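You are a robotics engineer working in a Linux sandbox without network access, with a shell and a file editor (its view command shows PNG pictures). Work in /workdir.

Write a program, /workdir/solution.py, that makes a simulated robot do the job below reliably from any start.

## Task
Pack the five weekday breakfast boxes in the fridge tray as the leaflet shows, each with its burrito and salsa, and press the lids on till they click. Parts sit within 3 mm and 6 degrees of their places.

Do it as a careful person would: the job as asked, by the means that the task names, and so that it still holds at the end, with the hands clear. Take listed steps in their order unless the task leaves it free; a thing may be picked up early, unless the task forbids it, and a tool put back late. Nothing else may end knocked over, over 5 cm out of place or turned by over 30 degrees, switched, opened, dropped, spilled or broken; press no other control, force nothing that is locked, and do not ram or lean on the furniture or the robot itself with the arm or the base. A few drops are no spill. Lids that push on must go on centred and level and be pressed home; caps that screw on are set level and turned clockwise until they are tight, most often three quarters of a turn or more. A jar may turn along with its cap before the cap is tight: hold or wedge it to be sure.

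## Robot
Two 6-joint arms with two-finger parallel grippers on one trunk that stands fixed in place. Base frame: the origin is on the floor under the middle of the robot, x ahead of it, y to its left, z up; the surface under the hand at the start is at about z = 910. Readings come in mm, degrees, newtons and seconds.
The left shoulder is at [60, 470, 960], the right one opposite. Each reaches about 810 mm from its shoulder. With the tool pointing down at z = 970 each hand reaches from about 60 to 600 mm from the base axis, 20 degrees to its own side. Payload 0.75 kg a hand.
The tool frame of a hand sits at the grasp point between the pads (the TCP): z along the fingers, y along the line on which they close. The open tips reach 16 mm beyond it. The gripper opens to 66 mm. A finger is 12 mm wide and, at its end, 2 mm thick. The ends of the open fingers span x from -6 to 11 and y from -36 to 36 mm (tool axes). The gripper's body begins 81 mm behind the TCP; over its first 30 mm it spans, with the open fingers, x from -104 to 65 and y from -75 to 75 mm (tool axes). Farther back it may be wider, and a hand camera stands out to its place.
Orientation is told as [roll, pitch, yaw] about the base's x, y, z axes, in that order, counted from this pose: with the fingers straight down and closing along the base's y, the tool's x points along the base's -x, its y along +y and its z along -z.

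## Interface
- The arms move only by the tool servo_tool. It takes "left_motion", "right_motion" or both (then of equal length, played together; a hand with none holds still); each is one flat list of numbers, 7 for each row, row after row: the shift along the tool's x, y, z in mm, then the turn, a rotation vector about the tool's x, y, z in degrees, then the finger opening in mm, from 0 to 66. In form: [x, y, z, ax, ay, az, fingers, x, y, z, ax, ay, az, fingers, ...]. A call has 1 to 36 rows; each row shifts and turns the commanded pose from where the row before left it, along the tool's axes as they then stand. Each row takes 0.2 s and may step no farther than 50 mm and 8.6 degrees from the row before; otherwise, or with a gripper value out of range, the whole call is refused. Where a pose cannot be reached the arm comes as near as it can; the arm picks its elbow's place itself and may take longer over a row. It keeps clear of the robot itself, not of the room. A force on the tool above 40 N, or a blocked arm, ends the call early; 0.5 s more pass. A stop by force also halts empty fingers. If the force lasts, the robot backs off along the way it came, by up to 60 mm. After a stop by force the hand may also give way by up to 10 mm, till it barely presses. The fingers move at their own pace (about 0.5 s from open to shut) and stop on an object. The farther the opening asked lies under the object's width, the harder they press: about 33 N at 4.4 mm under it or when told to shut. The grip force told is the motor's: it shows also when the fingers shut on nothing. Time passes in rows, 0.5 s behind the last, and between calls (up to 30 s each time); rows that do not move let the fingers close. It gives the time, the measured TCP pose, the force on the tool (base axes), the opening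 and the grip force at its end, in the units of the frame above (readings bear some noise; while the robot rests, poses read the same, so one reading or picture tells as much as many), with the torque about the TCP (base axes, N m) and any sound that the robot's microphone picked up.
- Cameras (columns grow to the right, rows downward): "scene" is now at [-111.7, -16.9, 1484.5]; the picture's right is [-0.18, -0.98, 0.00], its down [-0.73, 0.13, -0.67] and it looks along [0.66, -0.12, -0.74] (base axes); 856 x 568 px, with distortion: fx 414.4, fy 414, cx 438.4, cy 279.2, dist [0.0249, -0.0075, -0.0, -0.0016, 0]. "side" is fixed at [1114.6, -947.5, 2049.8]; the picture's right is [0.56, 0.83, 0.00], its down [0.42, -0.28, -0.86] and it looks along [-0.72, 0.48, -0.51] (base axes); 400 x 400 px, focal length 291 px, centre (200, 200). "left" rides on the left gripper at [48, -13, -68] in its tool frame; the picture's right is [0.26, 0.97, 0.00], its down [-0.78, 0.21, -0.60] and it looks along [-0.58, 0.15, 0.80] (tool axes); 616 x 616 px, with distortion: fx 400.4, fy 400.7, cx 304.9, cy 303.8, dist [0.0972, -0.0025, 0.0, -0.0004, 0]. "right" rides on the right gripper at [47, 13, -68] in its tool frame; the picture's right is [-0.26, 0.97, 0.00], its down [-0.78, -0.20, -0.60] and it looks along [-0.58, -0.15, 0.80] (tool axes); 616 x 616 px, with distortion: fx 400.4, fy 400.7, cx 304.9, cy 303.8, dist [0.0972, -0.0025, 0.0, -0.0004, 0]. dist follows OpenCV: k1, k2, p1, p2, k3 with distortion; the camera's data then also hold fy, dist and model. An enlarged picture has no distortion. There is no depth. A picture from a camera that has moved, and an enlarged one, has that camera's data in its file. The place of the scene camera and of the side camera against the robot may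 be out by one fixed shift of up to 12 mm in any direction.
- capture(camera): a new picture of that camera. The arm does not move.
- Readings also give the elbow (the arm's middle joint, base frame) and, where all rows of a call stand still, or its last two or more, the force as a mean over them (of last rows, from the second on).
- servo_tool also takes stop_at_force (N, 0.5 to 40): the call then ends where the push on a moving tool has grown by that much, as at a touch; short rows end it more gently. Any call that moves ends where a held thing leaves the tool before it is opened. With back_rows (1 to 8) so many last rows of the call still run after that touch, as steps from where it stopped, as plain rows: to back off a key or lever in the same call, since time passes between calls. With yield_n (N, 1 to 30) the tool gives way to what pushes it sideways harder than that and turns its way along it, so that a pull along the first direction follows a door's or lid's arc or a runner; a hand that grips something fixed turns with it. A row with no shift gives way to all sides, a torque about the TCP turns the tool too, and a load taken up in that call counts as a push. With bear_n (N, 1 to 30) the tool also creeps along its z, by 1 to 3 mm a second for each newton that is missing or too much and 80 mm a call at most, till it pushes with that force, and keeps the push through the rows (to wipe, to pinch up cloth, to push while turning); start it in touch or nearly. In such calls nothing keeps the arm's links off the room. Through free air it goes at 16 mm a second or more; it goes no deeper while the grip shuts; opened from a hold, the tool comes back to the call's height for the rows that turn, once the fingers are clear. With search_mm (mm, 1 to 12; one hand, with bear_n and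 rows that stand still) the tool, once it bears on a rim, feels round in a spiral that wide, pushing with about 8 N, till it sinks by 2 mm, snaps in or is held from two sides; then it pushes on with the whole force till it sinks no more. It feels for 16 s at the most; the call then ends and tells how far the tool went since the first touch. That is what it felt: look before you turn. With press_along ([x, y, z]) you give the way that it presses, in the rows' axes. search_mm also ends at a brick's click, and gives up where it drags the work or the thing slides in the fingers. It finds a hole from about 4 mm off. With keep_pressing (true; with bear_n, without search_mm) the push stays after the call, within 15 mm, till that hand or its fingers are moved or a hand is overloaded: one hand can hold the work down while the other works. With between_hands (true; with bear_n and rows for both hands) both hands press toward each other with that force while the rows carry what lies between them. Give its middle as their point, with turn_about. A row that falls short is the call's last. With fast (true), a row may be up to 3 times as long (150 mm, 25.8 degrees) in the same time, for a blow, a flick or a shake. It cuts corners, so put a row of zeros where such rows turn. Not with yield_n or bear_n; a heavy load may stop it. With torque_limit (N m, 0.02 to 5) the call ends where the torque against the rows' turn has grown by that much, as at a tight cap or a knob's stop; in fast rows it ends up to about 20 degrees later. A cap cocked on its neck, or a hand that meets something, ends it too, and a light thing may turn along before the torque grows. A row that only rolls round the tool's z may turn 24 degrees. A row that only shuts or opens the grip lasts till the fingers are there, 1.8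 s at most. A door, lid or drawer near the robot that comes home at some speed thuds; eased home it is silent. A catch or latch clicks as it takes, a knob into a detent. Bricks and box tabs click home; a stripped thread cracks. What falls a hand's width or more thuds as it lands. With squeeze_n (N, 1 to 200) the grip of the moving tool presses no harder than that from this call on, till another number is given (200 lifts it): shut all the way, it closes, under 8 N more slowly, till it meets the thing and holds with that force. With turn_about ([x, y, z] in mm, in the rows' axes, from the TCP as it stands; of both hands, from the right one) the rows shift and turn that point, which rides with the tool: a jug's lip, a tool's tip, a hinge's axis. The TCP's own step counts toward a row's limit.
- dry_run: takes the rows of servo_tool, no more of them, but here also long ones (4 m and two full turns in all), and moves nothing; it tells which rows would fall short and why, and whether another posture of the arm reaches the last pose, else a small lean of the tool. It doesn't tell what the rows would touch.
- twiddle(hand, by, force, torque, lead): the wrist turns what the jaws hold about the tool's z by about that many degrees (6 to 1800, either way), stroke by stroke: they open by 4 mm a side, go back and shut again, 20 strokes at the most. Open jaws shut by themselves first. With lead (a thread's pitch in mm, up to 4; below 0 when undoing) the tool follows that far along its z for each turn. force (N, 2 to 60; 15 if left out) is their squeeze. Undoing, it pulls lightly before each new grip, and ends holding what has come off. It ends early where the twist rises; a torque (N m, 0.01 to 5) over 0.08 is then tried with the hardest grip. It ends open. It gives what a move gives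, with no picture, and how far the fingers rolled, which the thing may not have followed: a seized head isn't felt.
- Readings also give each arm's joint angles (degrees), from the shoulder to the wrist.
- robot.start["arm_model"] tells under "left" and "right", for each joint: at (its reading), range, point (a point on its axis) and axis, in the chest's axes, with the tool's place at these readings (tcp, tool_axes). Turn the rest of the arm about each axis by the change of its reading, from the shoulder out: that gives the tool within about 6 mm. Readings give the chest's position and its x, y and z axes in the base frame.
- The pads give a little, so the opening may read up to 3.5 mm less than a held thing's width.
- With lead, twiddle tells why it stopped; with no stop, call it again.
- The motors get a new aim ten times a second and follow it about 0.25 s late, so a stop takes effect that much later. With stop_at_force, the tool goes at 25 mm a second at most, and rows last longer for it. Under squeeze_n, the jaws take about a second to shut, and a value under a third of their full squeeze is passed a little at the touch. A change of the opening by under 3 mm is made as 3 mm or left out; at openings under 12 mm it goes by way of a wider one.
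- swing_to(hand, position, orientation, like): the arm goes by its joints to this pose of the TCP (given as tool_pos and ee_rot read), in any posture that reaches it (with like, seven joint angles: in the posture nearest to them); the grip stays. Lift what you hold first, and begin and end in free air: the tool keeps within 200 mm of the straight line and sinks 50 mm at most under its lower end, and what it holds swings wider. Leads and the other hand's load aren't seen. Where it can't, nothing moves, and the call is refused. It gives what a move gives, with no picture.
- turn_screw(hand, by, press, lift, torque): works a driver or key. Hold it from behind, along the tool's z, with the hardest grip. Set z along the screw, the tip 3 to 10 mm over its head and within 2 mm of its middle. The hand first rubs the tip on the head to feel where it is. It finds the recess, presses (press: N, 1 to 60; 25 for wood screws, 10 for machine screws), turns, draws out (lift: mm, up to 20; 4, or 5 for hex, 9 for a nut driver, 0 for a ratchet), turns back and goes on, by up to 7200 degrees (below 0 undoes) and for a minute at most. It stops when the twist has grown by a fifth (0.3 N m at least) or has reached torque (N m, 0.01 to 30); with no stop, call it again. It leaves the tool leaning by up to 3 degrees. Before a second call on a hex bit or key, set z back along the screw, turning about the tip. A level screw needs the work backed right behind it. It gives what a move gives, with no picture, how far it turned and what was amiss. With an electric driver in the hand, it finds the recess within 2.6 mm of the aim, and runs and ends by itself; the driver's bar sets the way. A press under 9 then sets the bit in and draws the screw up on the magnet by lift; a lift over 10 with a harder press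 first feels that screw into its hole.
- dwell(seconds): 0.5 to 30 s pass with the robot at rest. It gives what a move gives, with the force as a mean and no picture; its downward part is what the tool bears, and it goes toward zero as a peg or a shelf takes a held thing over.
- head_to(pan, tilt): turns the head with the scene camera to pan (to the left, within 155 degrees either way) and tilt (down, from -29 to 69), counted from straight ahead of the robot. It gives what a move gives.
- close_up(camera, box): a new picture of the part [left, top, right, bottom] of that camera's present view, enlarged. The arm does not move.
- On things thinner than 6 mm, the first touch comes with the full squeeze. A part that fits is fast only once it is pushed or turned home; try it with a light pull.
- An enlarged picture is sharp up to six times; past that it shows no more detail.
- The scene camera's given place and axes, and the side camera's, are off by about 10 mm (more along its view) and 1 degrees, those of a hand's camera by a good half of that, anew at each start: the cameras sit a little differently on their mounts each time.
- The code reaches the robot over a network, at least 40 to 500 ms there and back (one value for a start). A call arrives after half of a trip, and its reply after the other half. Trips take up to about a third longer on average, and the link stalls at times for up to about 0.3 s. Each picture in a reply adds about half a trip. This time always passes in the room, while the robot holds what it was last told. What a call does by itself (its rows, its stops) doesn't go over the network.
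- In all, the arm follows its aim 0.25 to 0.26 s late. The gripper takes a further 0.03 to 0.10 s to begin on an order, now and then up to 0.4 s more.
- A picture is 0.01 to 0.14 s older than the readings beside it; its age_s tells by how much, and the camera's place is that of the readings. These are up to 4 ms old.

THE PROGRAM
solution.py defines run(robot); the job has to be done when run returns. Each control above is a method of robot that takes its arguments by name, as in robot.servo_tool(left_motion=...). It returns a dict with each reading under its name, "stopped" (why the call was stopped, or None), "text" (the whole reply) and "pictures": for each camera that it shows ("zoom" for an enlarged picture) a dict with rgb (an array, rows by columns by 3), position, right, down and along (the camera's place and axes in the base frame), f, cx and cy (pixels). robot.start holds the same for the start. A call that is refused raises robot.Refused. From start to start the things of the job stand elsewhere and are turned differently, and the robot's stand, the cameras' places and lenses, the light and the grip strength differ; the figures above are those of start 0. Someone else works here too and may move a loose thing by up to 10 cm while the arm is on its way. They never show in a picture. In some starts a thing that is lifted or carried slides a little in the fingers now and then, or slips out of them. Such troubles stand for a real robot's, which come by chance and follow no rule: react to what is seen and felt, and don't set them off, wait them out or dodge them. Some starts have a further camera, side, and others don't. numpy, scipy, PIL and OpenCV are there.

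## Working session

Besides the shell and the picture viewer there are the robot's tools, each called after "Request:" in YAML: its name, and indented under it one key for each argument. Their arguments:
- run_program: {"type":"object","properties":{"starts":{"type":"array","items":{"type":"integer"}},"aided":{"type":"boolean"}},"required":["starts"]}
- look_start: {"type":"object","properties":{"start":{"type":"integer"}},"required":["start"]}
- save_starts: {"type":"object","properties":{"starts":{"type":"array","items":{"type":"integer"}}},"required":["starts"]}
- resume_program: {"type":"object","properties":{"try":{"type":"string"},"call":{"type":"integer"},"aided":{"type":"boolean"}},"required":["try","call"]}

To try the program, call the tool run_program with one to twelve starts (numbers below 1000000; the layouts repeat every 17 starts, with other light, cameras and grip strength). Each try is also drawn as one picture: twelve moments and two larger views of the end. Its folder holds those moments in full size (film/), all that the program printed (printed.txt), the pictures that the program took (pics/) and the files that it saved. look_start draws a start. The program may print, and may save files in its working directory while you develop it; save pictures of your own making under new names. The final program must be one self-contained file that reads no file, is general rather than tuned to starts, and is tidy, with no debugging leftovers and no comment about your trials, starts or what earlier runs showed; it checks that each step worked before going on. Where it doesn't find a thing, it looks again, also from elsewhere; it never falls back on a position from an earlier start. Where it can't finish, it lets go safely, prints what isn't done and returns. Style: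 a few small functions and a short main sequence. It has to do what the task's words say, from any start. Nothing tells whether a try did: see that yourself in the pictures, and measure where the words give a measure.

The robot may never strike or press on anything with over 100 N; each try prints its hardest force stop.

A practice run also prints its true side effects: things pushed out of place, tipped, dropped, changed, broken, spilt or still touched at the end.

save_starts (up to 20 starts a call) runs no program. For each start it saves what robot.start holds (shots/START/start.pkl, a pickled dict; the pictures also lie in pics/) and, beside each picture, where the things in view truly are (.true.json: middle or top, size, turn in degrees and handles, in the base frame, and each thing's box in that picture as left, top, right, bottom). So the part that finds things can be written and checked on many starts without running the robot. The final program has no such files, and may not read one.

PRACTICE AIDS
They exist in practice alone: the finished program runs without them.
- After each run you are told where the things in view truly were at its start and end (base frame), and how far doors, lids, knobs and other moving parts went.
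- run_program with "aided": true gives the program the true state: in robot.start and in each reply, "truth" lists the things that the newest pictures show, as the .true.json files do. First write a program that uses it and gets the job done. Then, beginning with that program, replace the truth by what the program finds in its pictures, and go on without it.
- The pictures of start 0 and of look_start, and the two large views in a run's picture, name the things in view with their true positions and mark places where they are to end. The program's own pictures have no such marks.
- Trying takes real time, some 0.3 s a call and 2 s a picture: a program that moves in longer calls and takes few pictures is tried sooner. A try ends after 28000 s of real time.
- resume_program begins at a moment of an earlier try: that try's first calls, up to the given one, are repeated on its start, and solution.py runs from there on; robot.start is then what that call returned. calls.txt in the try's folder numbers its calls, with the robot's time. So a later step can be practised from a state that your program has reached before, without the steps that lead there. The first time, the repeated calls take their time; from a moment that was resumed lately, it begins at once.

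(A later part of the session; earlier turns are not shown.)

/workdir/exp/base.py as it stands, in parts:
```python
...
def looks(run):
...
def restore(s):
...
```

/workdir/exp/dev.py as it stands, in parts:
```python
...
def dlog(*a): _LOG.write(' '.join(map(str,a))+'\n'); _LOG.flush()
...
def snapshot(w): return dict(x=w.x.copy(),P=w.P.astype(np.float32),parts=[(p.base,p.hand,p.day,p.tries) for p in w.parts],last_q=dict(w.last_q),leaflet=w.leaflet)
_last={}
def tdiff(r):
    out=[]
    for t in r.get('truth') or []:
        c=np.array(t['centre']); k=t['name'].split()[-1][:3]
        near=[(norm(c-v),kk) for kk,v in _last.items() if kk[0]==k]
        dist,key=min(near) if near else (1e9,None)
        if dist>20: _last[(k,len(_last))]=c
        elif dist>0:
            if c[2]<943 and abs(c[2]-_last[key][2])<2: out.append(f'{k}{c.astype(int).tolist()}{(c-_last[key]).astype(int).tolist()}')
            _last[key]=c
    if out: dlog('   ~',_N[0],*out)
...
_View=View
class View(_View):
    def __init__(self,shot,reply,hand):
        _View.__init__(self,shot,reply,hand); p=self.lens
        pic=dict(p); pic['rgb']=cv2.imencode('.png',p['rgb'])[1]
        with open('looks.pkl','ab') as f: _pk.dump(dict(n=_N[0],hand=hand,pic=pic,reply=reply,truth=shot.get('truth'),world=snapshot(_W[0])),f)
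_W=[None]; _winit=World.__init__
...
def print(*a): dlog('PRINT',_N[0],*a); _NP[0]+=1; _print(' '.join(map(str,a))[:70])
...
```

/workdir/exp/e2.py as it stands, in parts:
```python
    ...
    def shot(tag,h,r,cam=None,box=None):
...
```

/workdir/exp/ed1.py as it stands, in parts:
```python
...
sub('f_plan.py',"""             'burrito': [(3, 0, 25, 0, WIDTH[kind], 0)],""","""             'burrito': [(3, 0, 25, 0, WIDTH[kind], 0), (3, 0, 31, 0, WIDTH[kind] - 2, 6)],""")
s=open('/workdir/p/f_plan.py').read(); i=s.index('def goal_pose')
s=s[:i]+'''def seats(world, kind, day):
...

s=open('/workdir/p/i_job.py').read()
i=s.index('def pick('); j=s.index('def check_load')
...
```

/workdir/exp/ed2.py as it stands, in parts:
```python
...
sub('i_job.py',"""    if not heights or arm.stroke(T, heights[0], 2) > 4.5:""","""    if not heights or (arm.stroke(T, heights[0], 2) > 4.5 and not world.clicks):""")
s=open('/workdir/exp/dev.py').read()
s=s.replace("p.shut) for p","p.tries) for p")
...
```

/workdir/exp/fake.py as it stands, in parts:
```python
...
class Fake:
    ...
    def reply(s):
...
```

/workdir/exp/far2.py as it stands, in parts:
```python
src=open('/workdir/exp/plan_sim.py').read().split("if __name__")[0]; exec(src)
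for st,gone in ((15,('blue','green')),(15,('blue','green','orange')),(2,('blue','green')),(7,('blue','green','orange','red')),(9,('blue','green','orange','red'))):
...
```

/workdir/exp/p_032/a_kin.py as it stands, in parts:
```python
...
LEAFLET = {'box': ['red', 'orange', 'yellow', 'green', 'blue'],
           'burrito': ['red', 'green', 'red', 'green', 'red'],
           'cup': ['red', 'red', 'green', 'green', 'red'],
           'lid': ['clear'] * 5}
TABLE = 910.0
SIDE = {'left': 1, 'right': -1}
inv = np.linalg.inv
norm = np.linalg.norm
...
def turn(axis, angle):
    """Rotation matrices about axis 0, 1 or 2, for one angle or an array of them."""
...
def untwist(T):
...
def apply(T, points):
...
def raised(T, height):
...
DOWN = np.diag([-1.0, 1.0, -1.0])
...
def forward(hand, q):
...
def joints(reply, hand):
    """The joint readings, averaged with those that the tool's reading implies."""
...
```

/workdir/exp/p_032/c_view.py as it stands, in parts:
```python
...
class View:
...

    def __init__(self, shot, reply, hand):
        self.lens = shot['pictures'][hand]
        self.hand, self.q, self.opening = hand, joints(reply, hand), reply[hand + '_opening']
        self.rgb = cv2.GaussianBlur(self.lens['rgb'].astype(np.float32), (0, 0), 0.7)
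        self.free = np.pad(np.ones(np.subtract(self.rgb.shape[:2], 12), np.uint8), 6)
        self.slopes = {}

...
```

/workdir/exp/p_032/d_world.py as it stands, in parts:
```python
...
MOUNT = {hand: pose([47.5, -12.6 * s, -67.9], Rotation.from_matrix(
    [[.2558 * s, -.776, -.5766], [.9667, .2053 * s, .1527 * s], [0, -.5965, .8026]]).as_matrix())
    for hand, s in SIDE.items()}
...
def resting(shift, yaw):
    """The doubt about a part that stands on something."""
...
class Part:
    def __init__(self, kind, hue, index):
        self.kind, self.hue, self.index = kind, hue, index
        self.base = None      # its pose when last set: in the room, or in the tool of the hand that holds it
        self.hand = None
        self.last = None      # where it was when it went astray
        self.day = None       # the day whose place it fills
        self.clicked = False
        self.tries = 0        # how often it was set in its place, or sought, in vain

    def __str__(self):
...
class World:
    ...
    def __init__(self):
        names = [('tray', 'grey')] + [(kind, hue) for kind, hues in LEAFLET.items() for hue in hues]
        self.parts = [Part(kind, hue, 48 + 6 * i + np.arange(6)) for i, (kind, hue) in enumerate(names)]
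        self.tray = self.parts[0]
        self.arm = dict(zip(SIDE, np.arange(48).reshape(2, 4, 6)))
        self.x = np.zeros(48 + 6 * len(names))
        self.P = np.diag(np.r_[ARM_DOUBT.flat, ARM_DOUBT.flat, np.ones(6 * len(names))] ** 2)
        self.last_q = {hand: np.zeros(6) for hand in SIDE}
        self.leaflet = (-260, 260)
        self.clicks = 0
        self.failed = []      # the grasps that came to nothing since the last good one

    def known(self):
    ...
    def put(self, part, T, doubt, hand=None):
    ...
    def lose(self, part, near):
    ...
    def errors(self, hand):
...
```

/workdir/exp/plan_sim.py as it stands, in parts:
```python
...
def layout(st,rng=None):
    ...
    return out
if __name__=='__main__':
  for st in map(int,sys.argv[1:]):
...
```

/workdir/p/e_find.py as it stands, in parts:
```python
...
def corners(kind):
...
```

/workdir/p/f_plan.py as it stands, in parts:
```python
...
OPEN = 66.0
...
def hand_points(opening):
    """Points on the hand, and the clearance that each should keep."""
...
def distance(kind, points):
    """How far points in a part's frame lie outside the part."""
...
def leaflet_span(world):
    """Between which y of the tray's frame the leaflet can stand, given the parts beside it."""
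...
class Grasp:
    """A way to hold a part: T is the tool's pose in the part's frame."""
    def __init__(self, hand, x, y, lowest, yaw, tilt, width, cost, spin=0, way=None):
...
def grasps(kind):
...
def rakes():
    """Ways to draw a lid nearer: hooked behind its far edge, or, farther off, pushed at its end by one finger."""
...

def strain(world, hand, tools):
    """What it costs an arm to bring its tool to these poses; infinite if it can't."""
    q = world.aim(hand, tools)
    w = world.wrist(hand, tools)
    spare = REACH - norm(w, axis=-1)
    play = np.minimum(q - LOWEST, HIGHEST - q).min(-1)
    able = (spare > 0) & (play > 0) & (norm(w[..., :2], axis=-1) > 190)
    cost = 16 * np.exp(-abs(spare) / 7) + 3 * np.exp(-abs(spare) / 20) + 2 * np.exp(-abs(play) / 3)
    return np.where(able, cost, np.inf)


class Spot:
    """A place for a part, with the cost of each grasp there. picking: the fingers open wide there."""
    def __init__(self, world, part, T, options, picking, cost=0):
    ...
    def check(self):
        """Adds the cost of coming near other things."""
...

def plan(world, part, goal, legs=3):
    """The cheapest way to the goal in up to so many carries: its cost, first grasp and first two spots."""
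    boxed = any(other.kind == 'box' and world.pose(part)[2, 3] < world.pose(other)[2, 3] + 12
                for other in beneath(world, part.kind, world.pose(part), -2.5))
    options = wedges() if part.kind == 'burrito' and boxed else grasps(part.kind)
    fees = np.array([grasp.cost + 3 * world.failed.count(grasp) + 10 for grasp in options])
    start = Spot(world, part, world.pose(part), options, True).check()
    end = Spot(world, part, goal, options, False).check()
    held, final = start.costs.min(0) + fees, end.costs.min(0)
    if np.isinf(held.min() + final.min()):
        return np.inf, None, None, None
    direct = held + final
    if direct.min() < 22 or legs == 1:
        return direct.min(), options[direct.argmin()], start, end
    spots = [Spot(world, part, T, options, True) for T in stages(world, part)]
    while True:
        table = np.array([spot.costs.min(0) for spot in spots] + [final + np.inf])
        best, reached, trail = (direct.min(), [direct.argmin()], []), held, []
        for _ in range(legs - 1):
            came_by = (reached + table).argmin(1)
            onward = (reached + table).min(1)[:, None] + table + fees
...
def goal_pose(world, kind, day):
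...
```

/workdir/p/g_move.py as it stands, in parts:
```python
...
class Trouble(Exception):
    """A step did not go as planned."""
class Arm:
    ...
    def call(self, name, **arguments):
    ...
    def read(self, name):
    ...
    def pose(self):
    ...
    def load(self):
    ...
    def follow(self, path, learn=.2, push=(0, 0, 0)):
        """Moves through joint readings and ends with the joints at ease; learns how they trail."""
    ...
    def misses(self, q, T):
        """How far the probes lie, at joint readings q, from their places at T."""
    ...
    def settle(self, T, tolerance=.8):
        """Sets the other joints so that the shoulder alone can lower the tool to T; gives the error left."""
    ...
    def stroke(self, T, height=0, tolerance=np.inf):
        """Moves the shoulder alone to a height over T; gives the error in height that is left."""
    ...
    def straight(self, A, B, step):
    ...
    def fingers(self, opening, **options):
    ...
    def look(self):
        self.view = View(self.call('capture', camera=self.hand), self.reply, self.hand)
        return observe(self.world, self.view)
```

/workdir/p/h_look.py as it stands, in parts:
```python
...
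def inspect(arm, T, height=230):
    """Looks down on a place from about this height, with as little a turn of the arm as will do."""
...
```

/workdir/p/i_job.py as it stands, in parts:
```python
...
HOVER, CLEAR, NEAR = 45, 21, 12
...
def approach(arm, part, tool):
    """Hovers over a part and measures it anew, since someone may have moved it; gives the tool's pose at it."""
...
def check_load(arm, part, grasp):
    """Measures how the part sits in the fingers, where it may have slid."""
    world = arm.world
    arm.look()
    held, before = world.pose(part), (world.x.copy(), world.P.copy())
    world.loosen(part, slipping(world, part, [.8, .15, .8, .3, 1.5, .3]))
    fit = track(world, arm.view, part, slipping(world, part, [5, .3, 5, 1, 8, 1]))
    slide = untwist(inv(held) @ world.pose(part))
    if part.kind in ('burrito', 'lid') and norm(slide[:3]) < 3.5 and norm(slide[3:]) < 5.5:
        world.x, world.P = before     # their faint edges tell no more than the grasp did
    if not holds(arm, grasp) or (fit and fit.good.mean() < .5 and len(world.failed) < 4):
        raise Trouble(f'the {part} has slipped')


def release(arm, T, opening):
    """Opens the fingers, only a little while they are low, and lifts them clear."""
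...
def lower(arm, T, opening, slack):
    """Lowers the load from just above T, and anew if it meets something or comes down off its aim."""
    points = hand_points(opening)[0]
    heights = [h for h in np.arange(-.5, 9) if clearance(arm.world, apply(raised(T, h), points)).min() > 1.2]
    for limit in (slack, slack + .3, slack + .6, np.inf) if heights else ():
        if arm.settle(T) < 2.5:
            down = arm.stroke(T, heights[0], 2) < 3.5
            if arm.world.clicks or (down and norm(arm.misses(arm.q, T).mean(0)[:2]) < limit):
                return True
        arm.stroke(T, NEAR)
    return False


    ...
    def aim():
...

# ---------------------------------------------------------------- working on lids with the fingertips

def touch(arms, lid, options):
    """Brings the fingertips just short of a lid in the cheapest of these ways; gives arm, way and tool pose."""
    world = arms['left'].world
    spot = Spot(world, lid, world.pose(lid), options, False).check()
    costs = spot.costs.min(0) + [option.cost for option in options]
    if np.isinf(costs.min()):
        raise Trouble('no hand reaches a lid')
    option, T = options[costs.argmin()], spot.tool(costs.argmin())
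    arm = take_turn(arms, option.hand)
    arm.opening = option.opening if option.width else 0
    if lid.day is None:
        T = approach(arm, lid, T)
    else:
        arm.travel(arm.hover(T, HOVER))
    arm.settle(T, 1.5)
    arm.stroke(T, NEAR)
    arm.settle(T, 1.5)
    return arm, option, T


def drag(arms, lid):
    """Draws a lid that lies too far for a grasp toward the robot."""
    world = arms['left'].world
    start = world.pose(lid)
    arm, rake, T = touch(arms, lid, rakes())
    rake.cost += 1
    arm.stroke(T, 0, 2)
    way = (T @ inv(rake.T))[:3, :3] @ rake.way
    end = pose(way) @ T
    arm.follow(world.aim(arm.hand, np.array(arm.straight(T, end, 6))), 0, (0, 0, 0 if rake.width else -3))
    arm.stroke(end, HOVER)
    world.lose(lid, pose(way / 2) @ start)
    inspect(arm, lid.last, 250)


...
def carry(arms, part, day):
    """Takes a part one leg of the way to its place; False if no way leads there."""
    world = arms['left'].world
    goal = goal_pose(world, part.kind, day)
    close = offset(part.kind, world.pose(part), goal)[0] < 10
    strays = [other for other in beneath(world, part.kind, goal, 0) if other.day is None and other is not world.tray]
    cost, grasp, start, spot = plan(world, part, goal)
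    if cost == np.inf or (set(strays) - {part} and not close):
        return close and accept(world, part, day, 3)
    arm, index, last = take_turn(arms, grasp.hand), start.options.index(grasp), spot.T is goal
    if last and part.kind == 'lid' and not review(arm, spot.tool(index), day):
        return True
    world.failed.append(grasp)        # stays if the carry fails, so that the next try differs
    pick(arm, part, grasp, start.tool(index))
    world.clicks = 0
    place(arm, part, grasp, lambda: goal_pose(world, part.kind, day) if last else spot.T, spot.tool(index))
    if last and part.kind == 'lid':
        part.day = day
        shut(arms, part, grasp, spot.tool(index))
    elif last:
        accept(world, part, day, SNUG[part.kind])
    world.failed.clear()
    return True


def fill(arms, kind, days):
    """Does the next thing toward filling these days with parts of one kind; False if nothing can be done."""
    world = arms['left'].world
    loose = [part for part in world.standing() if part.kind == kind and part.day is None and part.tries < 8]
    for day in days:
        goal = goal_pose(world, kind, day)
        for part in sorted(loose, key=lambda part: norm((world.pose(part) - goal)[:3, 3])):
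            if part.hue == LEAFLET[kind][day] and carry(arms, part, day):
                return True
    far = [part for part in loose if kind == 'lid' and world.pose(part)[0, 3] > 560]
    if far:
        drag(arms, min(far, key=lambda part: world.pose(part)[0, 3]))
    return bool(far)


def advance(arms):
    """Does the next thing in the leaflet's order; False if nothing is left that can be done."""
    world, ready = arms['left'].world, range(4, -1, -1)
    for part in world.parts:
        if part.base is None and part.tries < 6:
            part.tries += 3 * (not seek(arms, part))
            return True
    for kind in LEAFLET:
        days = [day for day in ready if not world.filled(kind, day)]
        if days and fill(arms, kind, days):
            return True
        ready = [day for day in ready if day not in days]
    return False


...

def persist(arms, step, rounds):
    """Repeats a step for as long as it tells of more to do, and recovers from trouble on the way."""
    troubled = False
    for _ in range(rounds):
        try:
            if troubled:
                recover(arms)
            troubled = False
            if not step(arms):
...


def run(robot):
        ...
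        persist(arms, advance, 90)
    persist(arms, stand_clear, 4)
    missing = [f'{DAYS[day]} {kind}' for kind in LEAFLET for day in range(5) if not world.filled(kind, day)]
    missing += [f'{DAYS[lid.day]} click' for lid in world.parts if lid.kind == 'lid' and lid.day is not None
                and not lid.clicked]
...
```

```bash
cd /workdir; cat > exp/far3.py <<'E'
# which headings of the farthest box have a first grasp, when it stands alone
src=open('/workdir/exp/plan_sim.py').read().split("if __name__")[0]; exec(src)
for st in range(17):
    if st==11: continue
    W=layout(st); W.leaflet=leaflet_span(W)
    for p in W.known():
        if p.kind=='box' and p.hue!='yellow': d=LEAFLET['box'].index(p.hue); W.put(p,goal_pose(W,'box',d),resting(1,1)); p.day=d
    y=[p for p in W.known() if p.kind=='box' and p.hue=='yellow'][0]; P=W.pose(y); out=''
    for yaw in range(0,360,10):
        W.put(y,pose(P[:3,3]+[4,0,0],turn(2,yaw)),resting(1,1))
        c=Spot(W,y,W.pose(y),grasps('box'),True).check().costs.min()
        out+='X' if c==np.inf else 'o' if c>8 else '.'
    cups=[W.pose(p)[:2,3].round().astype(int).tolist() for p in W.known() if p.kind=='cup']
    print('%2d'%st,P[:2,3].round(),'%4.0f'%norm(P[:2,3]-[60,470]),out,W.leaflet[1].__round__(),max(cups,key=lambda c:norm(np.subtract(c,[60,-470]))),flush=True)
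E
python3 exp/far3.py; cat > /tmp/t.py <<'E'
exec(open('/workdir/exp/base.py').read())
for run in sorted(glob.glob('/workdir/runs/03[23]*')):
    try: d=pickle.load(open(run+'/end.pkl','rb'))
    except Exception: continue
    W=restore(d['world']); t=[t for t in d['truth'] if 'tray' in t['name']][0]
    print(run[-11:],*[(inv(W.errors(h)[1])@W.pose(W.tray))[:3,3]-[*t['centre'][:2],910] for h in SIDE])
E
python3 /tmp/t.py
```

```text
 0 [734. 276.]  701 .................................... 255 [367, -193]
 1 [774. 304.]  733 ...XXXX..........X...XXXX..........X 238 [403, -131]
 2 [784. 241.]  759 ..X...XXX...o.......X...XXX...o..... 246 [399, -208]
 3 [767. 273.]  734 ........X.................X......... 260 [400, -199]
 4 [783. 203.]  771 ..XXXXXXo..oo.......XXXXXXo..oo..... 229 [402, -214]
 5 [773. 273.]  740 ........X.................X......... 243 [402, -214]
 6 [757. 251.]  731 ........X...............o........... 260 [376, -212]
 7 [773. 282.]  737 ........o.................X......... 260 [402, -214]
 8 [790. 382.]  735 .........X...............X.......... 250 [385, -101]
 9 [728. 295.]  691 .................................... 260 [365, -202]
10 [714. 256.]  688 .................................... 236 [616, -558]
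12 [761. 362.]  709 .................................... 251 [395, -119]
13 [795. 429.]  736 .................................... 235 [400, -111]
14 [762. 264.]  732 ........X...............o........... 260 [397, -216]
15 [812. 255.]  782 ..XXXoXXXooXXo......XXXoXXXooXXo.... 241 [409, -214]
16 [743. 245.]  719 ........X........................... 243 [462, -335]
032_start22 [-2.67 -4.86 -4.29] [-2.78 -2.86 -0.18]
032_start34 [ 3.04  1.26 -1.62] [ 4.02  6.08 -3.34]
032_start36 [ 1.83 -0.73 -3.36] [ 2.26 -3.32  2.07]
032_start38 [-1.25 -4.8  -0.79] [-2.3  -6.86  1.45]
032_start40 [ 4.72  6.95 -0.75] [ 2.48  6.88 -0.06]
032_start41 [-1.68 -5.23 -3.61] [ 0.55 -5.   -1.54]
032_start43 [8.62 1.45 0.78] [ 2.7  -0.36 -3.22]
032_start46 [ 1.21 -9.17  1.78] [-2.62 -5.45  2.7 ]
032_start47 [4.87 5.4  2.14] [-1.22  2.28 -2.36]
032_start50 [ 1.72  0.76 -1.19] [-0.79  2.8  -0.33]
033_start52 [-4.8   4.02 -2.73] [-3.87  0.88  2.  ]
033_start54 [-0.96 -5.51 -3.54] [ 1.97 -0.28 -1.21]
033_start55 [-1.4  -3.89 -2.16] [-2.26 -6.54 -0.57]
033_start56 [-4.91 -7.44 -4.83] [-0.8  -5.39 -0.18]
033_start57 [ 4.41  6.87 -0.86] [ 3.74  5.91 -1.07]
033_start58 [-0.11 -3.07 -2.53] [-0.8  -3.13 -1.45]
033_start59 [ 8.82 -5.45 -0.84] [ 6.22 -0.97 -2.83]
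033_start61 [-2.98 -1.84 -0.26] [-7.18  2.61 -4.9 ]
033_start62 [-6.15 -2.18 -1.41] [-5.28  3.05 -2.03]
033_start65 [ 8.19 -3.97 -1.23] [ 6.76 -1.53 -1.21]
033_start66 [-0.68  4.92  0.81] [-4.    5.15 -2.34]
033_start67 [-0.25 -2.18 -1.62] [ 0.51 -0.22 -0.95]
```

```bash
cd /workdir; python3 - <<'E'
f='p/f_plan.py'; s=open(f).read()
old='''def strain(world, hand, tools):'''
new='''@cache
def tugs():
    """Ways to draw a box nearer by a wall, with the hand laid lower than a carry allows."""
    walls = [(x, 0, yaw) for x in (-81, 81) for yaw in (90, -90)]
    walls += [(x, y, 90 - np.sign(x) * 90) for x in (-58, 58) for y in (-28, 28)]
    options = [Grasp(hand, x, y, z, yaw + skew, -tilt, 3, z / 4 + abs(skew) / 5, way=turn(2, yaw) @ [75, 0, 0])
               for x, y, yaw in walls for hand, z, tilt, skew in product(SIDE, (23, 26), (45, 52, 58, 63), (0, -12, 12))]
    return [tug for tug in options if distance('box', apply(tug.T, hand_points(tug.opening)[0])).min() > .9]


def strain(world, hand, tools):'''
assert old in s; s=s.replace(old,new)
old='''def plan(world, part, goal, legs=3):'''
new='''def plan(world, part, goal, legs=4):'''
assert old in s; s=s.replace(old,new)
s=s.replace("if direct.min() < 22 or legs == 1:","if direct.min() < 22:")
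open(f,'w').write(s)

f='exp/far3.py'; s=open(f).read()
s=s.replace("""        out+='X' if c==np.inf else 'o' if c>8 else '.'""","""        t=c>8 and Spot(W,y,W.pose(y),tugs(),True).check().costs.min()
        out+=('X' if t==np.inf else 'T' if t>8 else 't') if c==np.inf else 'o' if c>8 else '.'""").replace("+[4,0,0]","+[9,0,0]")
open(f,'w').write(s)
E
python3 exp/far3.py
```

```text
 0 [734. 276.]  701 .................................... 255 [367, -193]
 1 [774. 304.]  733 ..oXXXt..........t..oXXXt..........t 238 [403, -131]
 2 [784. 241.]  759 ..t...Xtt...o.......t...Xtt...o..... 246 [399, -208]
 3 [767. 273.]  734 ........t.................t......... 260 [400, -199]
 4 [783. 203.]  771 .ttTXXXTo..ot......ttTXXXTo..ot..... 229 [402, -214]
 5 [773. 273.]  740 ........t.................t......... 243 [402, -214]
 6 [757. 251.]  731 ........t...............t........... 260 [376, -212]
 7 [773. 282.]  737 ........o.................t......... 260 [402, -214]
 8 [790. 382.]  735 .........t...............t.......... 250 [385, -101]
 9 [728. 295.]  691 .................................... 260 [365, -202]
10 [714. 256.]  688 .................................... 236 [616, -558]
12 [761. 362.]  709 .......................To........... 251 [395, -119]
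13 [795. 429.]  736 ..........................o......... 235 [400, -111]
14 [762. 264.]  732 ........t...............t........... 260 [397, -216]
15 [812. 255.]  782 ..ttttXXXTttto......ttttXXXTttto.... 241 [409, -214]
16 [743. 245.]  719 ........t........................... 243 [462, -335]
```

```bash
cd /workdir; sed -i 's/        c=Spot(W,y,W.pose(y),grasps/        W.leaflet=leaflet_span(W); c=Spot(W,y,W.pose(y),grasps/; s/for st in range(17):/for st in (1,2,4,15):/' exp/far3.py; python3 exp/far3.py; python3 - <<'E'
exec(open('/workdir/exp/plan_sim.py').read().split("if __name__")[0])
for st in (1,2,4,15): W=layout(st); print(st,W.pose(W.tray)[:2,3])
E
```

```text
 1 [774. 304.]  733 ..o.................o............... 227 [403, -131]
 2 [784. 241.]  759 .tt....tt...o......tt....tt...o..... 260 [399, -208]
 4 [783. 203.]  771 .tto..oTo..ot......tto..oTo..ot..... 226 [402, -214]
15 [812. 255.]  782 ..XtttXXXTttto......XtttXXXTttto.... 260 [409, -214]
1 [547.  26.]
2 [548. -85.]
4 [546. -74.]
15 [556. -82.]
```

```bash
cd /workdir; cat > /tmp/t.py <<'E'
exec(open('/workdir/exp/base.py').read())
np.set_printoptions(precision=4)
for run in ('033_start65','033_start61'):
    L=looks(run); print({k:v for k,v in L[5]['pic'].items() if k!='rgb'})
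    np.set_printoptions(precision=2)
    for h in SIDE:
        A=[];B=[];Q=[]
        for d in L:
            if d['hand']!=h: continue
            p=d['pic']; r=d['reply']; C=pose(np.array(p['position']),np.array([p['right'],p['down'],p['along']]).T)
            T=pose(r[h+'_tool_pos'],Rotation.from_euler('xyz',r[h+'_ee_rot'],degrees=True).as_matrix()@DOWN)
            A.append(untwist(inv(MOUNT[h])@inv(T)@C)); B.append(untwist(inv(MOUNT[h])@inv(forward(h,joints(r,h)))@C)); Q.append(untwist(inv(MOUNT[h])@inv(forward(h,np.delete(r[h+'_joint angles'],2)))@C))
        for nm,X in (('tool',A),('mix',B),('q',Q)):
            X=np.array(X); m=np.median(X,0); print(run,h,nm,m,'mad',1.48*np.median(abs(X-m),0),'sd',X.std(0))
E
python3 /tmp/t.py
```

```text
{'position': array([ 496.8,  335.6, 1264. ]), 'right': array([ 0.3975, -0.9101,  0.1173]), 'down': array([-0.9173, -0.3976,  0.0234]), 'along': array([ 0.0254, -0.1168, -0.9928]), 'f': 400.4, 'cx': 304.9, 'cy': 303.8, 'fy': 400.7, 'dist': array([ 0.0972, -0.0025,  0.    , -0.0004,  0.    ]), 'model': 'radial', 'age_s': 0.039}
033_start65 left tool [ 0.17 -0.27  0.39 -0.03 -0.04 -0.1 ] mad [0.34 0.22 0.18 0.05 0.06 0.04] sd [0.32 0.3  0.54 0.08 0.07 0.06]
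033_start65 left mix [ 0.07 -0.14  0.4  -0.06 -0.05 -0.13] mad [0.24 0.24 0.31 0.05 0.06 0.04] sd [0.26 0.28 0.52 0.08 0.08 0.06]
033_start65 left q [ 0.08 -0.08  0.35 -0.07 -0.04 -0.14] mad [0.39 0.33 0.52 0.06 0.07 0.05] sd [0.34 0.33 0.6  0.09 0.09 0.07]
033_start65 right tool [-0.05  0.11 -0.41 -0.07 -0.05 -0.09] mad [0.16 0.19 0.16 0.06 0.05 0.03] sd [0.19 0.2  0.17 0.07 0.06 0.05]
033_start65 right mix [ 0.09  0.21 -0.43 -0.1  -0.06 -0.06] mad [0.29 0.23 0.31 0.06 0.05 0.04] sd [0.3  0.22 0.3  0.07 0.07 0.04]
033_start65 right q [ 0.21  0.28 -0.49 -0.11 -0.06 -0.05] mad [0.41 0.33 0.4  0.07 0.07 0.06] sd [0.44 0.3  0.4  0.07 0.08 0.05]
{'position': array([ 498.3,  330.5, 1268.6]), 'right': array([ 0.38, -0.91,  0.18]), 'down': array([-0.92, -0.39,  0.  ]), 'along': array([ 0.07, -0.17, -0.98]), 'f': 400.4, 'cx': 304.9, 'cy': 303.8, 'fy': 400.7, 'dist': array([ 0.1, -0. ,  0. , -0. ,  0. ]), 'model': 'radial', 'age_s': 0.036}
033_start61 left tool [-0.45 -0.23  0.52 -0.01  0.01  0.05] mad [0.41 0.43 0.29 0.04 0.05 0.05] sd [0.38 0.46 0.25 0.04 0.05 0.04]
033_start61 left mix [-0.54 -0.12  0.49 -0.04  0.02  0.03] mad [0.56 0.5  0.36 0.04 0.06 0.04] sd [0.47 0.5  0.37 0.04 0.06 0.04]
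033_start61 left q [-0.63 -0.08  0.38 -0.06  0.02  0.01] mad [0.63 0.5  0.48 0.03 0.08 0.05] sd [0.56 0.55 0.47 0.04 0.07 0.04]
033_start61 right tool [-0.11 -0.22 -0.62  0.01 -0.    0.06] mad [0.3  0.23 0.19 0.04 0.04 0.04] sd [0.26 0.31 0.37 0.06 0.05 0.06]
033_start61 right mix [-0.02 -0.14 -0.66 -0.02 -0.01  0.08] mad [0.21 0.28 0.32 0.04 0.04 0.03] sd [0.22 0.32 0.42 0.06 0.06 0.06]
033_start61 right q [ 0.05 -0.12 -0.74 -0.04 -0.03  0.11] mad [0.3  0.44 0.46 0.05 0.05 0.05] sd [0.3  0.42 0.5  0.06 0.06 0.06]
```

```bash
cd /workdir; cat > /tmp/t.py <<'E'
exec(open('/workdir/exp/base.py').read())
for run in sorted(glob.glob('/workdir/runs/033*')):
    L=looks(run.split('/')[-1])
    for h in SIDE:
        E=[];F=[]
        for d in L:
            if d['hand']!=h: continue
            p=d['pic']; r=d['reply']
            T=pose(r[h+'_tool_pos'],Rotation.from_euler('xyz',r[h+'_ee_rot'],degrees=True).as_matrix()@DOWN)
            E.append(p['position']-(T@MOUNT[h])[:3,3]); F.append(p['position']-(forward(h,joints(r,h))@MOUNT[h])[:3,3])
        e=norm(E,axis=1); f=norm(F,axis=1)
        if len(e): print(run[-2:],h[0],len(e),'base mean',np.mean(E,0),'sd',np.std(E,0),'tool',np.percentile(e,[50,90,100]),(e>1.3).sum(),'mix',np.percentile(f,[50,90,100]),(f>1.5).sum())
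E
python3 /tmp/t.py
```

```text
52 l 69 base mean [ 0.62 -0.41 -0.6 ] sd [0.17 0.16 0.25] tool [1.01 1.26 1.35] 5 mix [0.88 1.18 1.71] 1
52 r 80 base mean [-0.24 -0.16  0.63] sd [0.17 0.16 0.31] tool [0.78 0.94 1.29] 0 mix [0.85 1.18 1.53] 1
54 l 48 base mean [ 0.45 -0.16 -0.42] sd [0.17 0.19 0.4 ] tool [0.65 0.96 2.59] 2 mix [0.51 0.84 2.88] 1
54 r 89 base mean [-0.11 -0.15  0.4 ] sd [0.16 0.19 0.31] tool [0.49 0.71 2.71] 1 mix [0.62 0.91 2.57] 1
55 l 111 base mean [ 0.67  0.01 -0.57] sd [0.16 0.19 0.18] tool [0.9  1.13 1.68] 3 mix [0.85 1.13 1.99] 1
55 r 107 base mean [-0.05 -0.23  0.57] sd [0.16 0.18 0.25] tool [0.64 0.87 2.21] 1 mix [0.7  0.99 2.3 ] 1
56 l 65 base mean [-0.04  0.4  -0.41] sd [0.17 0.16 0.18] tool [0.62 0.77 1.14] 0 mix [0.77 0.98 1.13] 0
56 r 89 base mean [ 0.24 -0.03  0.4 ] sd [0.17 0.17 0.16] tool [0.52 0.72 0.89] 0 mix [0.53 0.84 1.33] 0
57 l 58 base mean [-0.33 -0.36 -0.42] sd [0.18 0.19 0.2 ] tool [0.71 0.91 1.05] 0 mix [0.79 1.08 1.23] 0
57 r 83 base mean [-0.07  0.23  0.52] sd [0.17 0.19 0.21] tool [0.66 0.85 0.98] 0 mix [0.68 1.07 1.34] 0
58 l 43 base mean [ 0.42  0.16 -0.33] sd [0.2  0.2  0.18] tool [0.6  0.82 1.41] 1 mix [0.53 0.91 1.39] 0
58 r 93 base mean [ 0.05 -0.18  0.43] sd [0.18 0.16 0.26] tool [0.54 0.78 1.25] 0 mix [0.65 0.95 1.26] 0
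59 l 16 base mean [-0.1  -0.42 -1.42] sd [0.21 0.18 0.15] tool [1.48 1.72 1.84] 14 mix [1.44 1.76 2.  ] 6
59 r 12 base mean [-0.09  0.15  0.29] sd [0.18 0.15 0.32] tool [0.51 0.66 0.67] 0 mix [0.55 0.75 1.02] 0
61 l 55 base mean [ 0.1   0.61 -0.56] sd [0.21 0.17 0.2 ] tool [0.9  1.05 1.34] 1 mix [0.98 1.26 1.43] 0
61 r 110 base mean [ 0.29 -0.09  0.65] sd [0.17 0.18 0.32] tool [0.76 1.05 2.05] 3 mix [0.78 1.18 1.98] 3
62 l 48 base mean [ 0.68  0.03 -0.59] sd [0.19 0.18 0.18] tool [0.95 1.14 1.34] 2 mix [0.88 1.11 1.3 ] 0
62 r 78 base mean [-0.07 -0.26  0.64] sd [0.16 0.19 0.22] tool [0.73 0.99 1.14] 0 mix [0.83 1.18 1.44] 0
65 l 87 base mean [ 0.27 -0.37 -0.38] sd [0.16 0.22 0.57] tool [0.67 0.9  3.82] 6 mix [0.58 0.98 3.29] 4
65 r 93 base mean [-0.13 -0.08  0.43] sd [0.17 0.17 0.17] tool [0.51 0.77 0.86] 0 mix [0.63 0.92 1.17] 0
66 l 63 base mean [-0.15 -0.53 -0.5 ] sd [0.15 0.21 0.25] tool [0.81 1.07 1.26] 0 mix [0.81 1.1  1.39] 0
66 r 87 base mean [-0.19  0.16  0.52] sd [0.18 0.19 0.17] tool [0.65 0.82 1.  ] 0 mix [0.69 1.04 1.46] 0
67 l 48 base mean [ 0.25 -0.41 -0.44] sd [0.17 0.15 0.18] tool [0.71 0.9  0.97] 0 mix [0.57 0.84 1.15] 0
67 r 92 base mean [-0.13 -0.02  0.43] sd [0.16 0.17 0.22] tool [0.48 0.69 1.68] 1 mix [0.65 0.95 1.86] 1
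```

```bash
cd /workdir; cp -r p exp/p_033; python3 - <<'E'
def edit(f,*pairs):
    s=open(f).read()
    for old,new in pairs:
        assert s.count(old)==1,(f,old,s.count(old)); s=s.replace(old,new)
    open(f,'w').write(s)
edit('p/d_world.py',
("""        self.failed = []      # the grasps that came to nothing since the last good one
""",""),
("""        self.tries = 0        # how often it was set in its place, or sought, in vain
""","""        self.tries = 0        # how often it was set in its place, dragged or sought in vain
        self.failed = []      # the grasps that came to nothing since it was last carried
"""))
edit('p/f_plan.py',
("""    fees = np.array([grasp.cost + 3 * world.failed.count(grasp) + 10 for grasp in options])
""","""    fees = np.array([grasp.cost + (10, 13, 20, np.inf)[part.failed.count(grasp)] for grasp in options])
"""))
edit('p/g_move.py',
("""        self.view = View(self.call('capture', camera=self.hand), self.reply, self.hand)
""","""        lens = self.call('capture', camera=self.hand)['pictures'][self.hand]
        if norm(lens['position'] - (forward(self.hand, self.q) @ MOUNT[self.hand])[:3, 3]) > 1.8:
            self.call('dwell', seconds=2)     # the arm was still creeping
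            lens = self.call('capture', camera=self.hand)['pictures'][self.hand]
        self.view = View(lens, self.reply, self.hand)
"""))
edit('p/c_view.py',
("""    def __init__(self, shot, reply, hand):
        self.lens = shot['pictures'][hand]
        self.hand, self.q, self.opening = hand, joints(reply, hand), reply[hand + '_opening']
        self.rgb = cv2.GaussianBlur(self.lens['rgb'].astype(np.float32), (0, 0), 0.7)
""","""    def __init__(self, lens, reply, hand):
        self.lens, self.hand, self.q, self.opening = lens, hand, joints(reply, hand), reply[hand + '_opening']
        self.rgb = cv2.GaussianBlur(lens['rgb'].astype(np.float32), (0, 0), 0.7)
"""))
edit('p/i_job.py',
("len(world.failed) < 4","len(part.failed) < 4"),
("    world.failed.append(grasp)        # stays","    part.failed.append(grasp)         # stays"),
("    world.failed.clear()\n","    part.failed.clear()\n"),
("""    for limit in (slack, slack + .3, slack + .6, np.inf) if heights else ():
        if arm.settle(T) < 2.5:
            down = arm.stroke(T, heights[0], 2) < 3.5
            if arm.world.clicks or (down and norm(arm.misses(arm.q, T).mean(0)[:2]) < limit):
                return True
        arm.stroke(T, NEAR)
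    return False
""","""    blocked = 0
    for limit in (slack, slack + .3, slack + .6, np.inf):
        if not heights or blocked == 2:
            break
        if arm.settle(T) < 2.5:
            down = arm.stroke(T, heights[0], 2) < 3.5
            if arm.world.clicks or (down and norm(arm.misses(arm.q, T).mean(0)[:2]) < limit):
                return True
            blocked += not down
        arm.stroke(T, NEAR)
    return False
"""),
("working on lids with the fingertips","working with the fingertips"),
('''def touch(arms, lid, options):
    """Brings the fingertips just short of a lid in the cheapest of these ways; gives arm, way and tool pose."""
    world = arms['left'].world
    spot = Spot(world, lid, world.pose(lid), options, False).check()
''','''def touch(arms, part, options):
    """Brings the fingertips just short of a part in the cheapest of these ways; gives arm, way and tool pose."""
    world = arms['left'].world
    spot = Spot(world, part, world.pose(part), options, part.kind == 'box').check()
'''),
("raise Trouble('no hand reaches a lid')","raise Trouble(f'no hand reaches the {part}')"),
("""    if lid.day is None:
        T = approach(arm, lid, T)""","""    if part.day is None:
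        T = approach(arm, part, T)"""),
('''def drag(arms, lid):
    """Draws a lid that lies too far for a grasp toward the robot."""
    world = arms['left'].world
    start = world.pose(lid)
    arm, rake, T = touch(arms, lid, rakes())
    rake.cost += 1
    arm.stroke(T, 0, 2)
    way = (T @ inv(rake.T))[:3, :3] @ rake.way
    end = pose(way) @ T
    arm.follow(world.aim(arm.hand, np.array(arm.straight(T, end, 6))), 0, (0, 0, 0 if rake.width else -3))
    arm.stroke(end, HOVER)
    world.lose(lid, pose(way / 2) @ start)
    inspect(arm, lid.last, 250)
''','''def drag(arms, part):
    """Draws a lid or a box that lies too far for a carry toward the robot."""
    world, pinch = arms['left'].world, part.kind == 'box'
    part.tries += 1
    arm, rake, T = touch(arms, part, tugs() if pinch else rakes())
    rake.cost += 1
    arm.stroke(T, 0, 2)
    way = (T @ inv(rake.T))[:3, :3] @ rake.way
    end = pose(way) @ T
    world.lose(part, pose(way / 2) @ world.pose(part))
    if pinch:
        arm.fingers(0, squeeze_n=200)
    arm.follow(world.aim(arm.hand, np.array(arm.straight(T, end, 6))), 0, (0, 0, 0 if rake.width else -3))
    if pinch:
        arm.fingers(rake.opening)
    arm.stroke(end, HOVER)
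    part.failed.clear()
    inspect(arm, part.last, 250)
'''),
("""    for day in days:
        goal = goal_pose(world, kind, day)
""","""    from_left = sum(world.pose(part)[1, 3] for part in loose) > 0
    for day in sorted(days, reverse=from_left):       # the far end first, so that no load passes over finished work
        goal = goal_pose(world, kind, day)
"""),
("""    far = [part for part in loose if kind == 'lid' and world.pose(part)[0, 3] > 560]
""","""    far = [part for part in loose
           if kind in ('box', 'lid') and world.pose(part)[0, 3] > 560 and world.pose(part)[2, 3] < TABLE + 3]
"""),
("range(4, -1, -1)","range(5)"),
('''def persist(arms, step, rounds):''','''def let_go(arms):
    """The last resort: sets a load that could not be taken back down right where it hangs."""
    for arm in arms.values():
        if arm.load():
            lowest = apply(arm.pose() @ arm.world.pose(arm.load()), corners(arm.load().kind))[:, 2].min()
            arm.stroke(raised(arm.pose(), TABLE - lowest), 1, 3)
            release(arm, arm.pose(), OPEN)


def persist(arms, step, rounds):'''),
("""    persist(arms, stand_clear, 4)
""","""    persist(arms, stand_clear, 4)
    persist(arms, let_go, 1)
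"""))
edit('p/f_plan.py',("way=turn(2, yaw) @ [75, 0, 0])","way=turn(2, yaw) @ [75, 0, 2])"))
edit('exp/dev.py',
("""    def __init__(self,shot,reply,hand):
        _View.__init__(self,shot,reply,hand); p=self.lens""","""    def __init__(self,lens,reply,hand):
        _View.__init__(self,lens,reply,hand); p=self.lens"""),
("truth=shot.get('truth')","truth=_TR[0]"),
("    tdiff(r)\n","    tdiff(r); _TR[0]=r.get('truth')\n    if name=='dwell': dlog('   dwell',_N[0])\n"),
("_last={}\n","_last={}; _TR=[None]\n"))
E
grep -n "View(" exp/*.py | grep -v "^exp/dev"; grep -n "world.failed\|W.failed" p/*.py exp/*.py; cat exp/fake.py; cat exp/mkresume.py
```

```text
exp/base.py:19:    return [View({'pictures':{d['hand']:d['pic']}},d['r'],d['hand']) for d in L],L
exp/base.py:32:    pic=dict(d['pic']); pic['rgb']=cv2.imdecode(pic['rgb'],1); return View({'pictures':{d['hand']:pic}},d['reply'],d['hand'])
# kinematic stand-in for the robot, to catch errors in motion code
class Fake:
    class Refused(Exception): pass
    def __init__(s,st=0):
        s.start=pickle.load(open(f'/workdir/shots/{st}/start.pkl','rb')); s.T={h:forward(h,joints(s.start,h)) for h in SIDE}; s.t=0; s.op={h:66. for h in SIDE}; s.trace=[]
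    def reply(s):
        r=dict(t=s.t,stopped=None,text='',pictures={})
        for h in SIDE:
            q=inverse(h,s.T[h]); T=forward(h,q); r[h+'_joint angles']=np.insert(q,2,0); r[h+'_tool_pos']=T[:3,3]; r[h+'_opening']=s.op[h]; r[h+'_grip_force']=0; r[h+'_ft_force']=[0,0,0]
            r[h+'_ee_rot']=Rotation.from_matrix(T[:3,:3]@DOWN).as_euler('xyz',degrees=True)
        return r
    def swing_to(s,hand,position,orientation,like): s.T[hand]=pose(position,Rotation.from_euler('xyz',orientation,degrees=True).as_matrix()@DOWN); s.t+=2; return s.reply()
    def servo_tool(s,left_motion=None,right_motion=None,**k):
        h='left' if left_motion else 'right'; rows=np.reshape(left_motion or right_motion,(-1,7)); assert len(rows)<=36
        for r in rows:
            assert norm(r[:3])<=50 and norm(r[3:6])<=8.6; q0=inverse(h,s.T[h]); s.T[h]=s.T[h]@twist(r[:6]); s.op[h]=r[6]; q=inverse(h,s.T[h])
            if abs(q-q0).max()>25 or abs(q[5])>175 or norm(wrist(h,s.T[h]))>605.5: print('  bad row',h,q0,q)
            s.trace.append((h,s.T[h]))
        s.t+=.2*len(rows)+.6; return s.reply()
import sys,pickle,base64,zlib,subprocess
run,n,main=sys.argv[1],int(sys.argv[2]),sys.argv[3]
S={}
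with open(f'/workdir/runs/{run}/snaps.pkl','rb') as f:
    while True:
        try: k,s=pickle.load(f); S[k]=s
        except EOFError: break
b=base64.b64encode(zlib.compress(pickle.dumps(S[n]))).decode()
open('/workdir/exp/_r.py','w').write(f'''
def resumed(robot):
    import base64,zlib
    s=_pk.loads(zlib.decompress(base64.b64decode("{b}"))); w=s['world']; W=World(); _N[0]={n}+1
    W.x=w['x'].copy(); W.P=w['P'].astype(float); W.P=(W.P+W.P.T)/2+1e-6*np.eye(len(W.x)); W.last_q=dict(w['last_q']); W.leaflet=w['leaflet']
    for p,(b,h,d,*r) in zip(W.parts,w['parts']):
        p.base,p.hand,p.day=b,h,d
        if r: p.tries=int(r[0])
    robot.start=robot.dwell(seconds=.5); arms={{h:Arm(robot,W,h) for h in SIDE}}
    for h,a in arms.items(): a.__dict__.update(s['arms'][h])
    return W,arms
''')
subprocess.run(['/workdir/build.sh','exp/_r.py',main])
```

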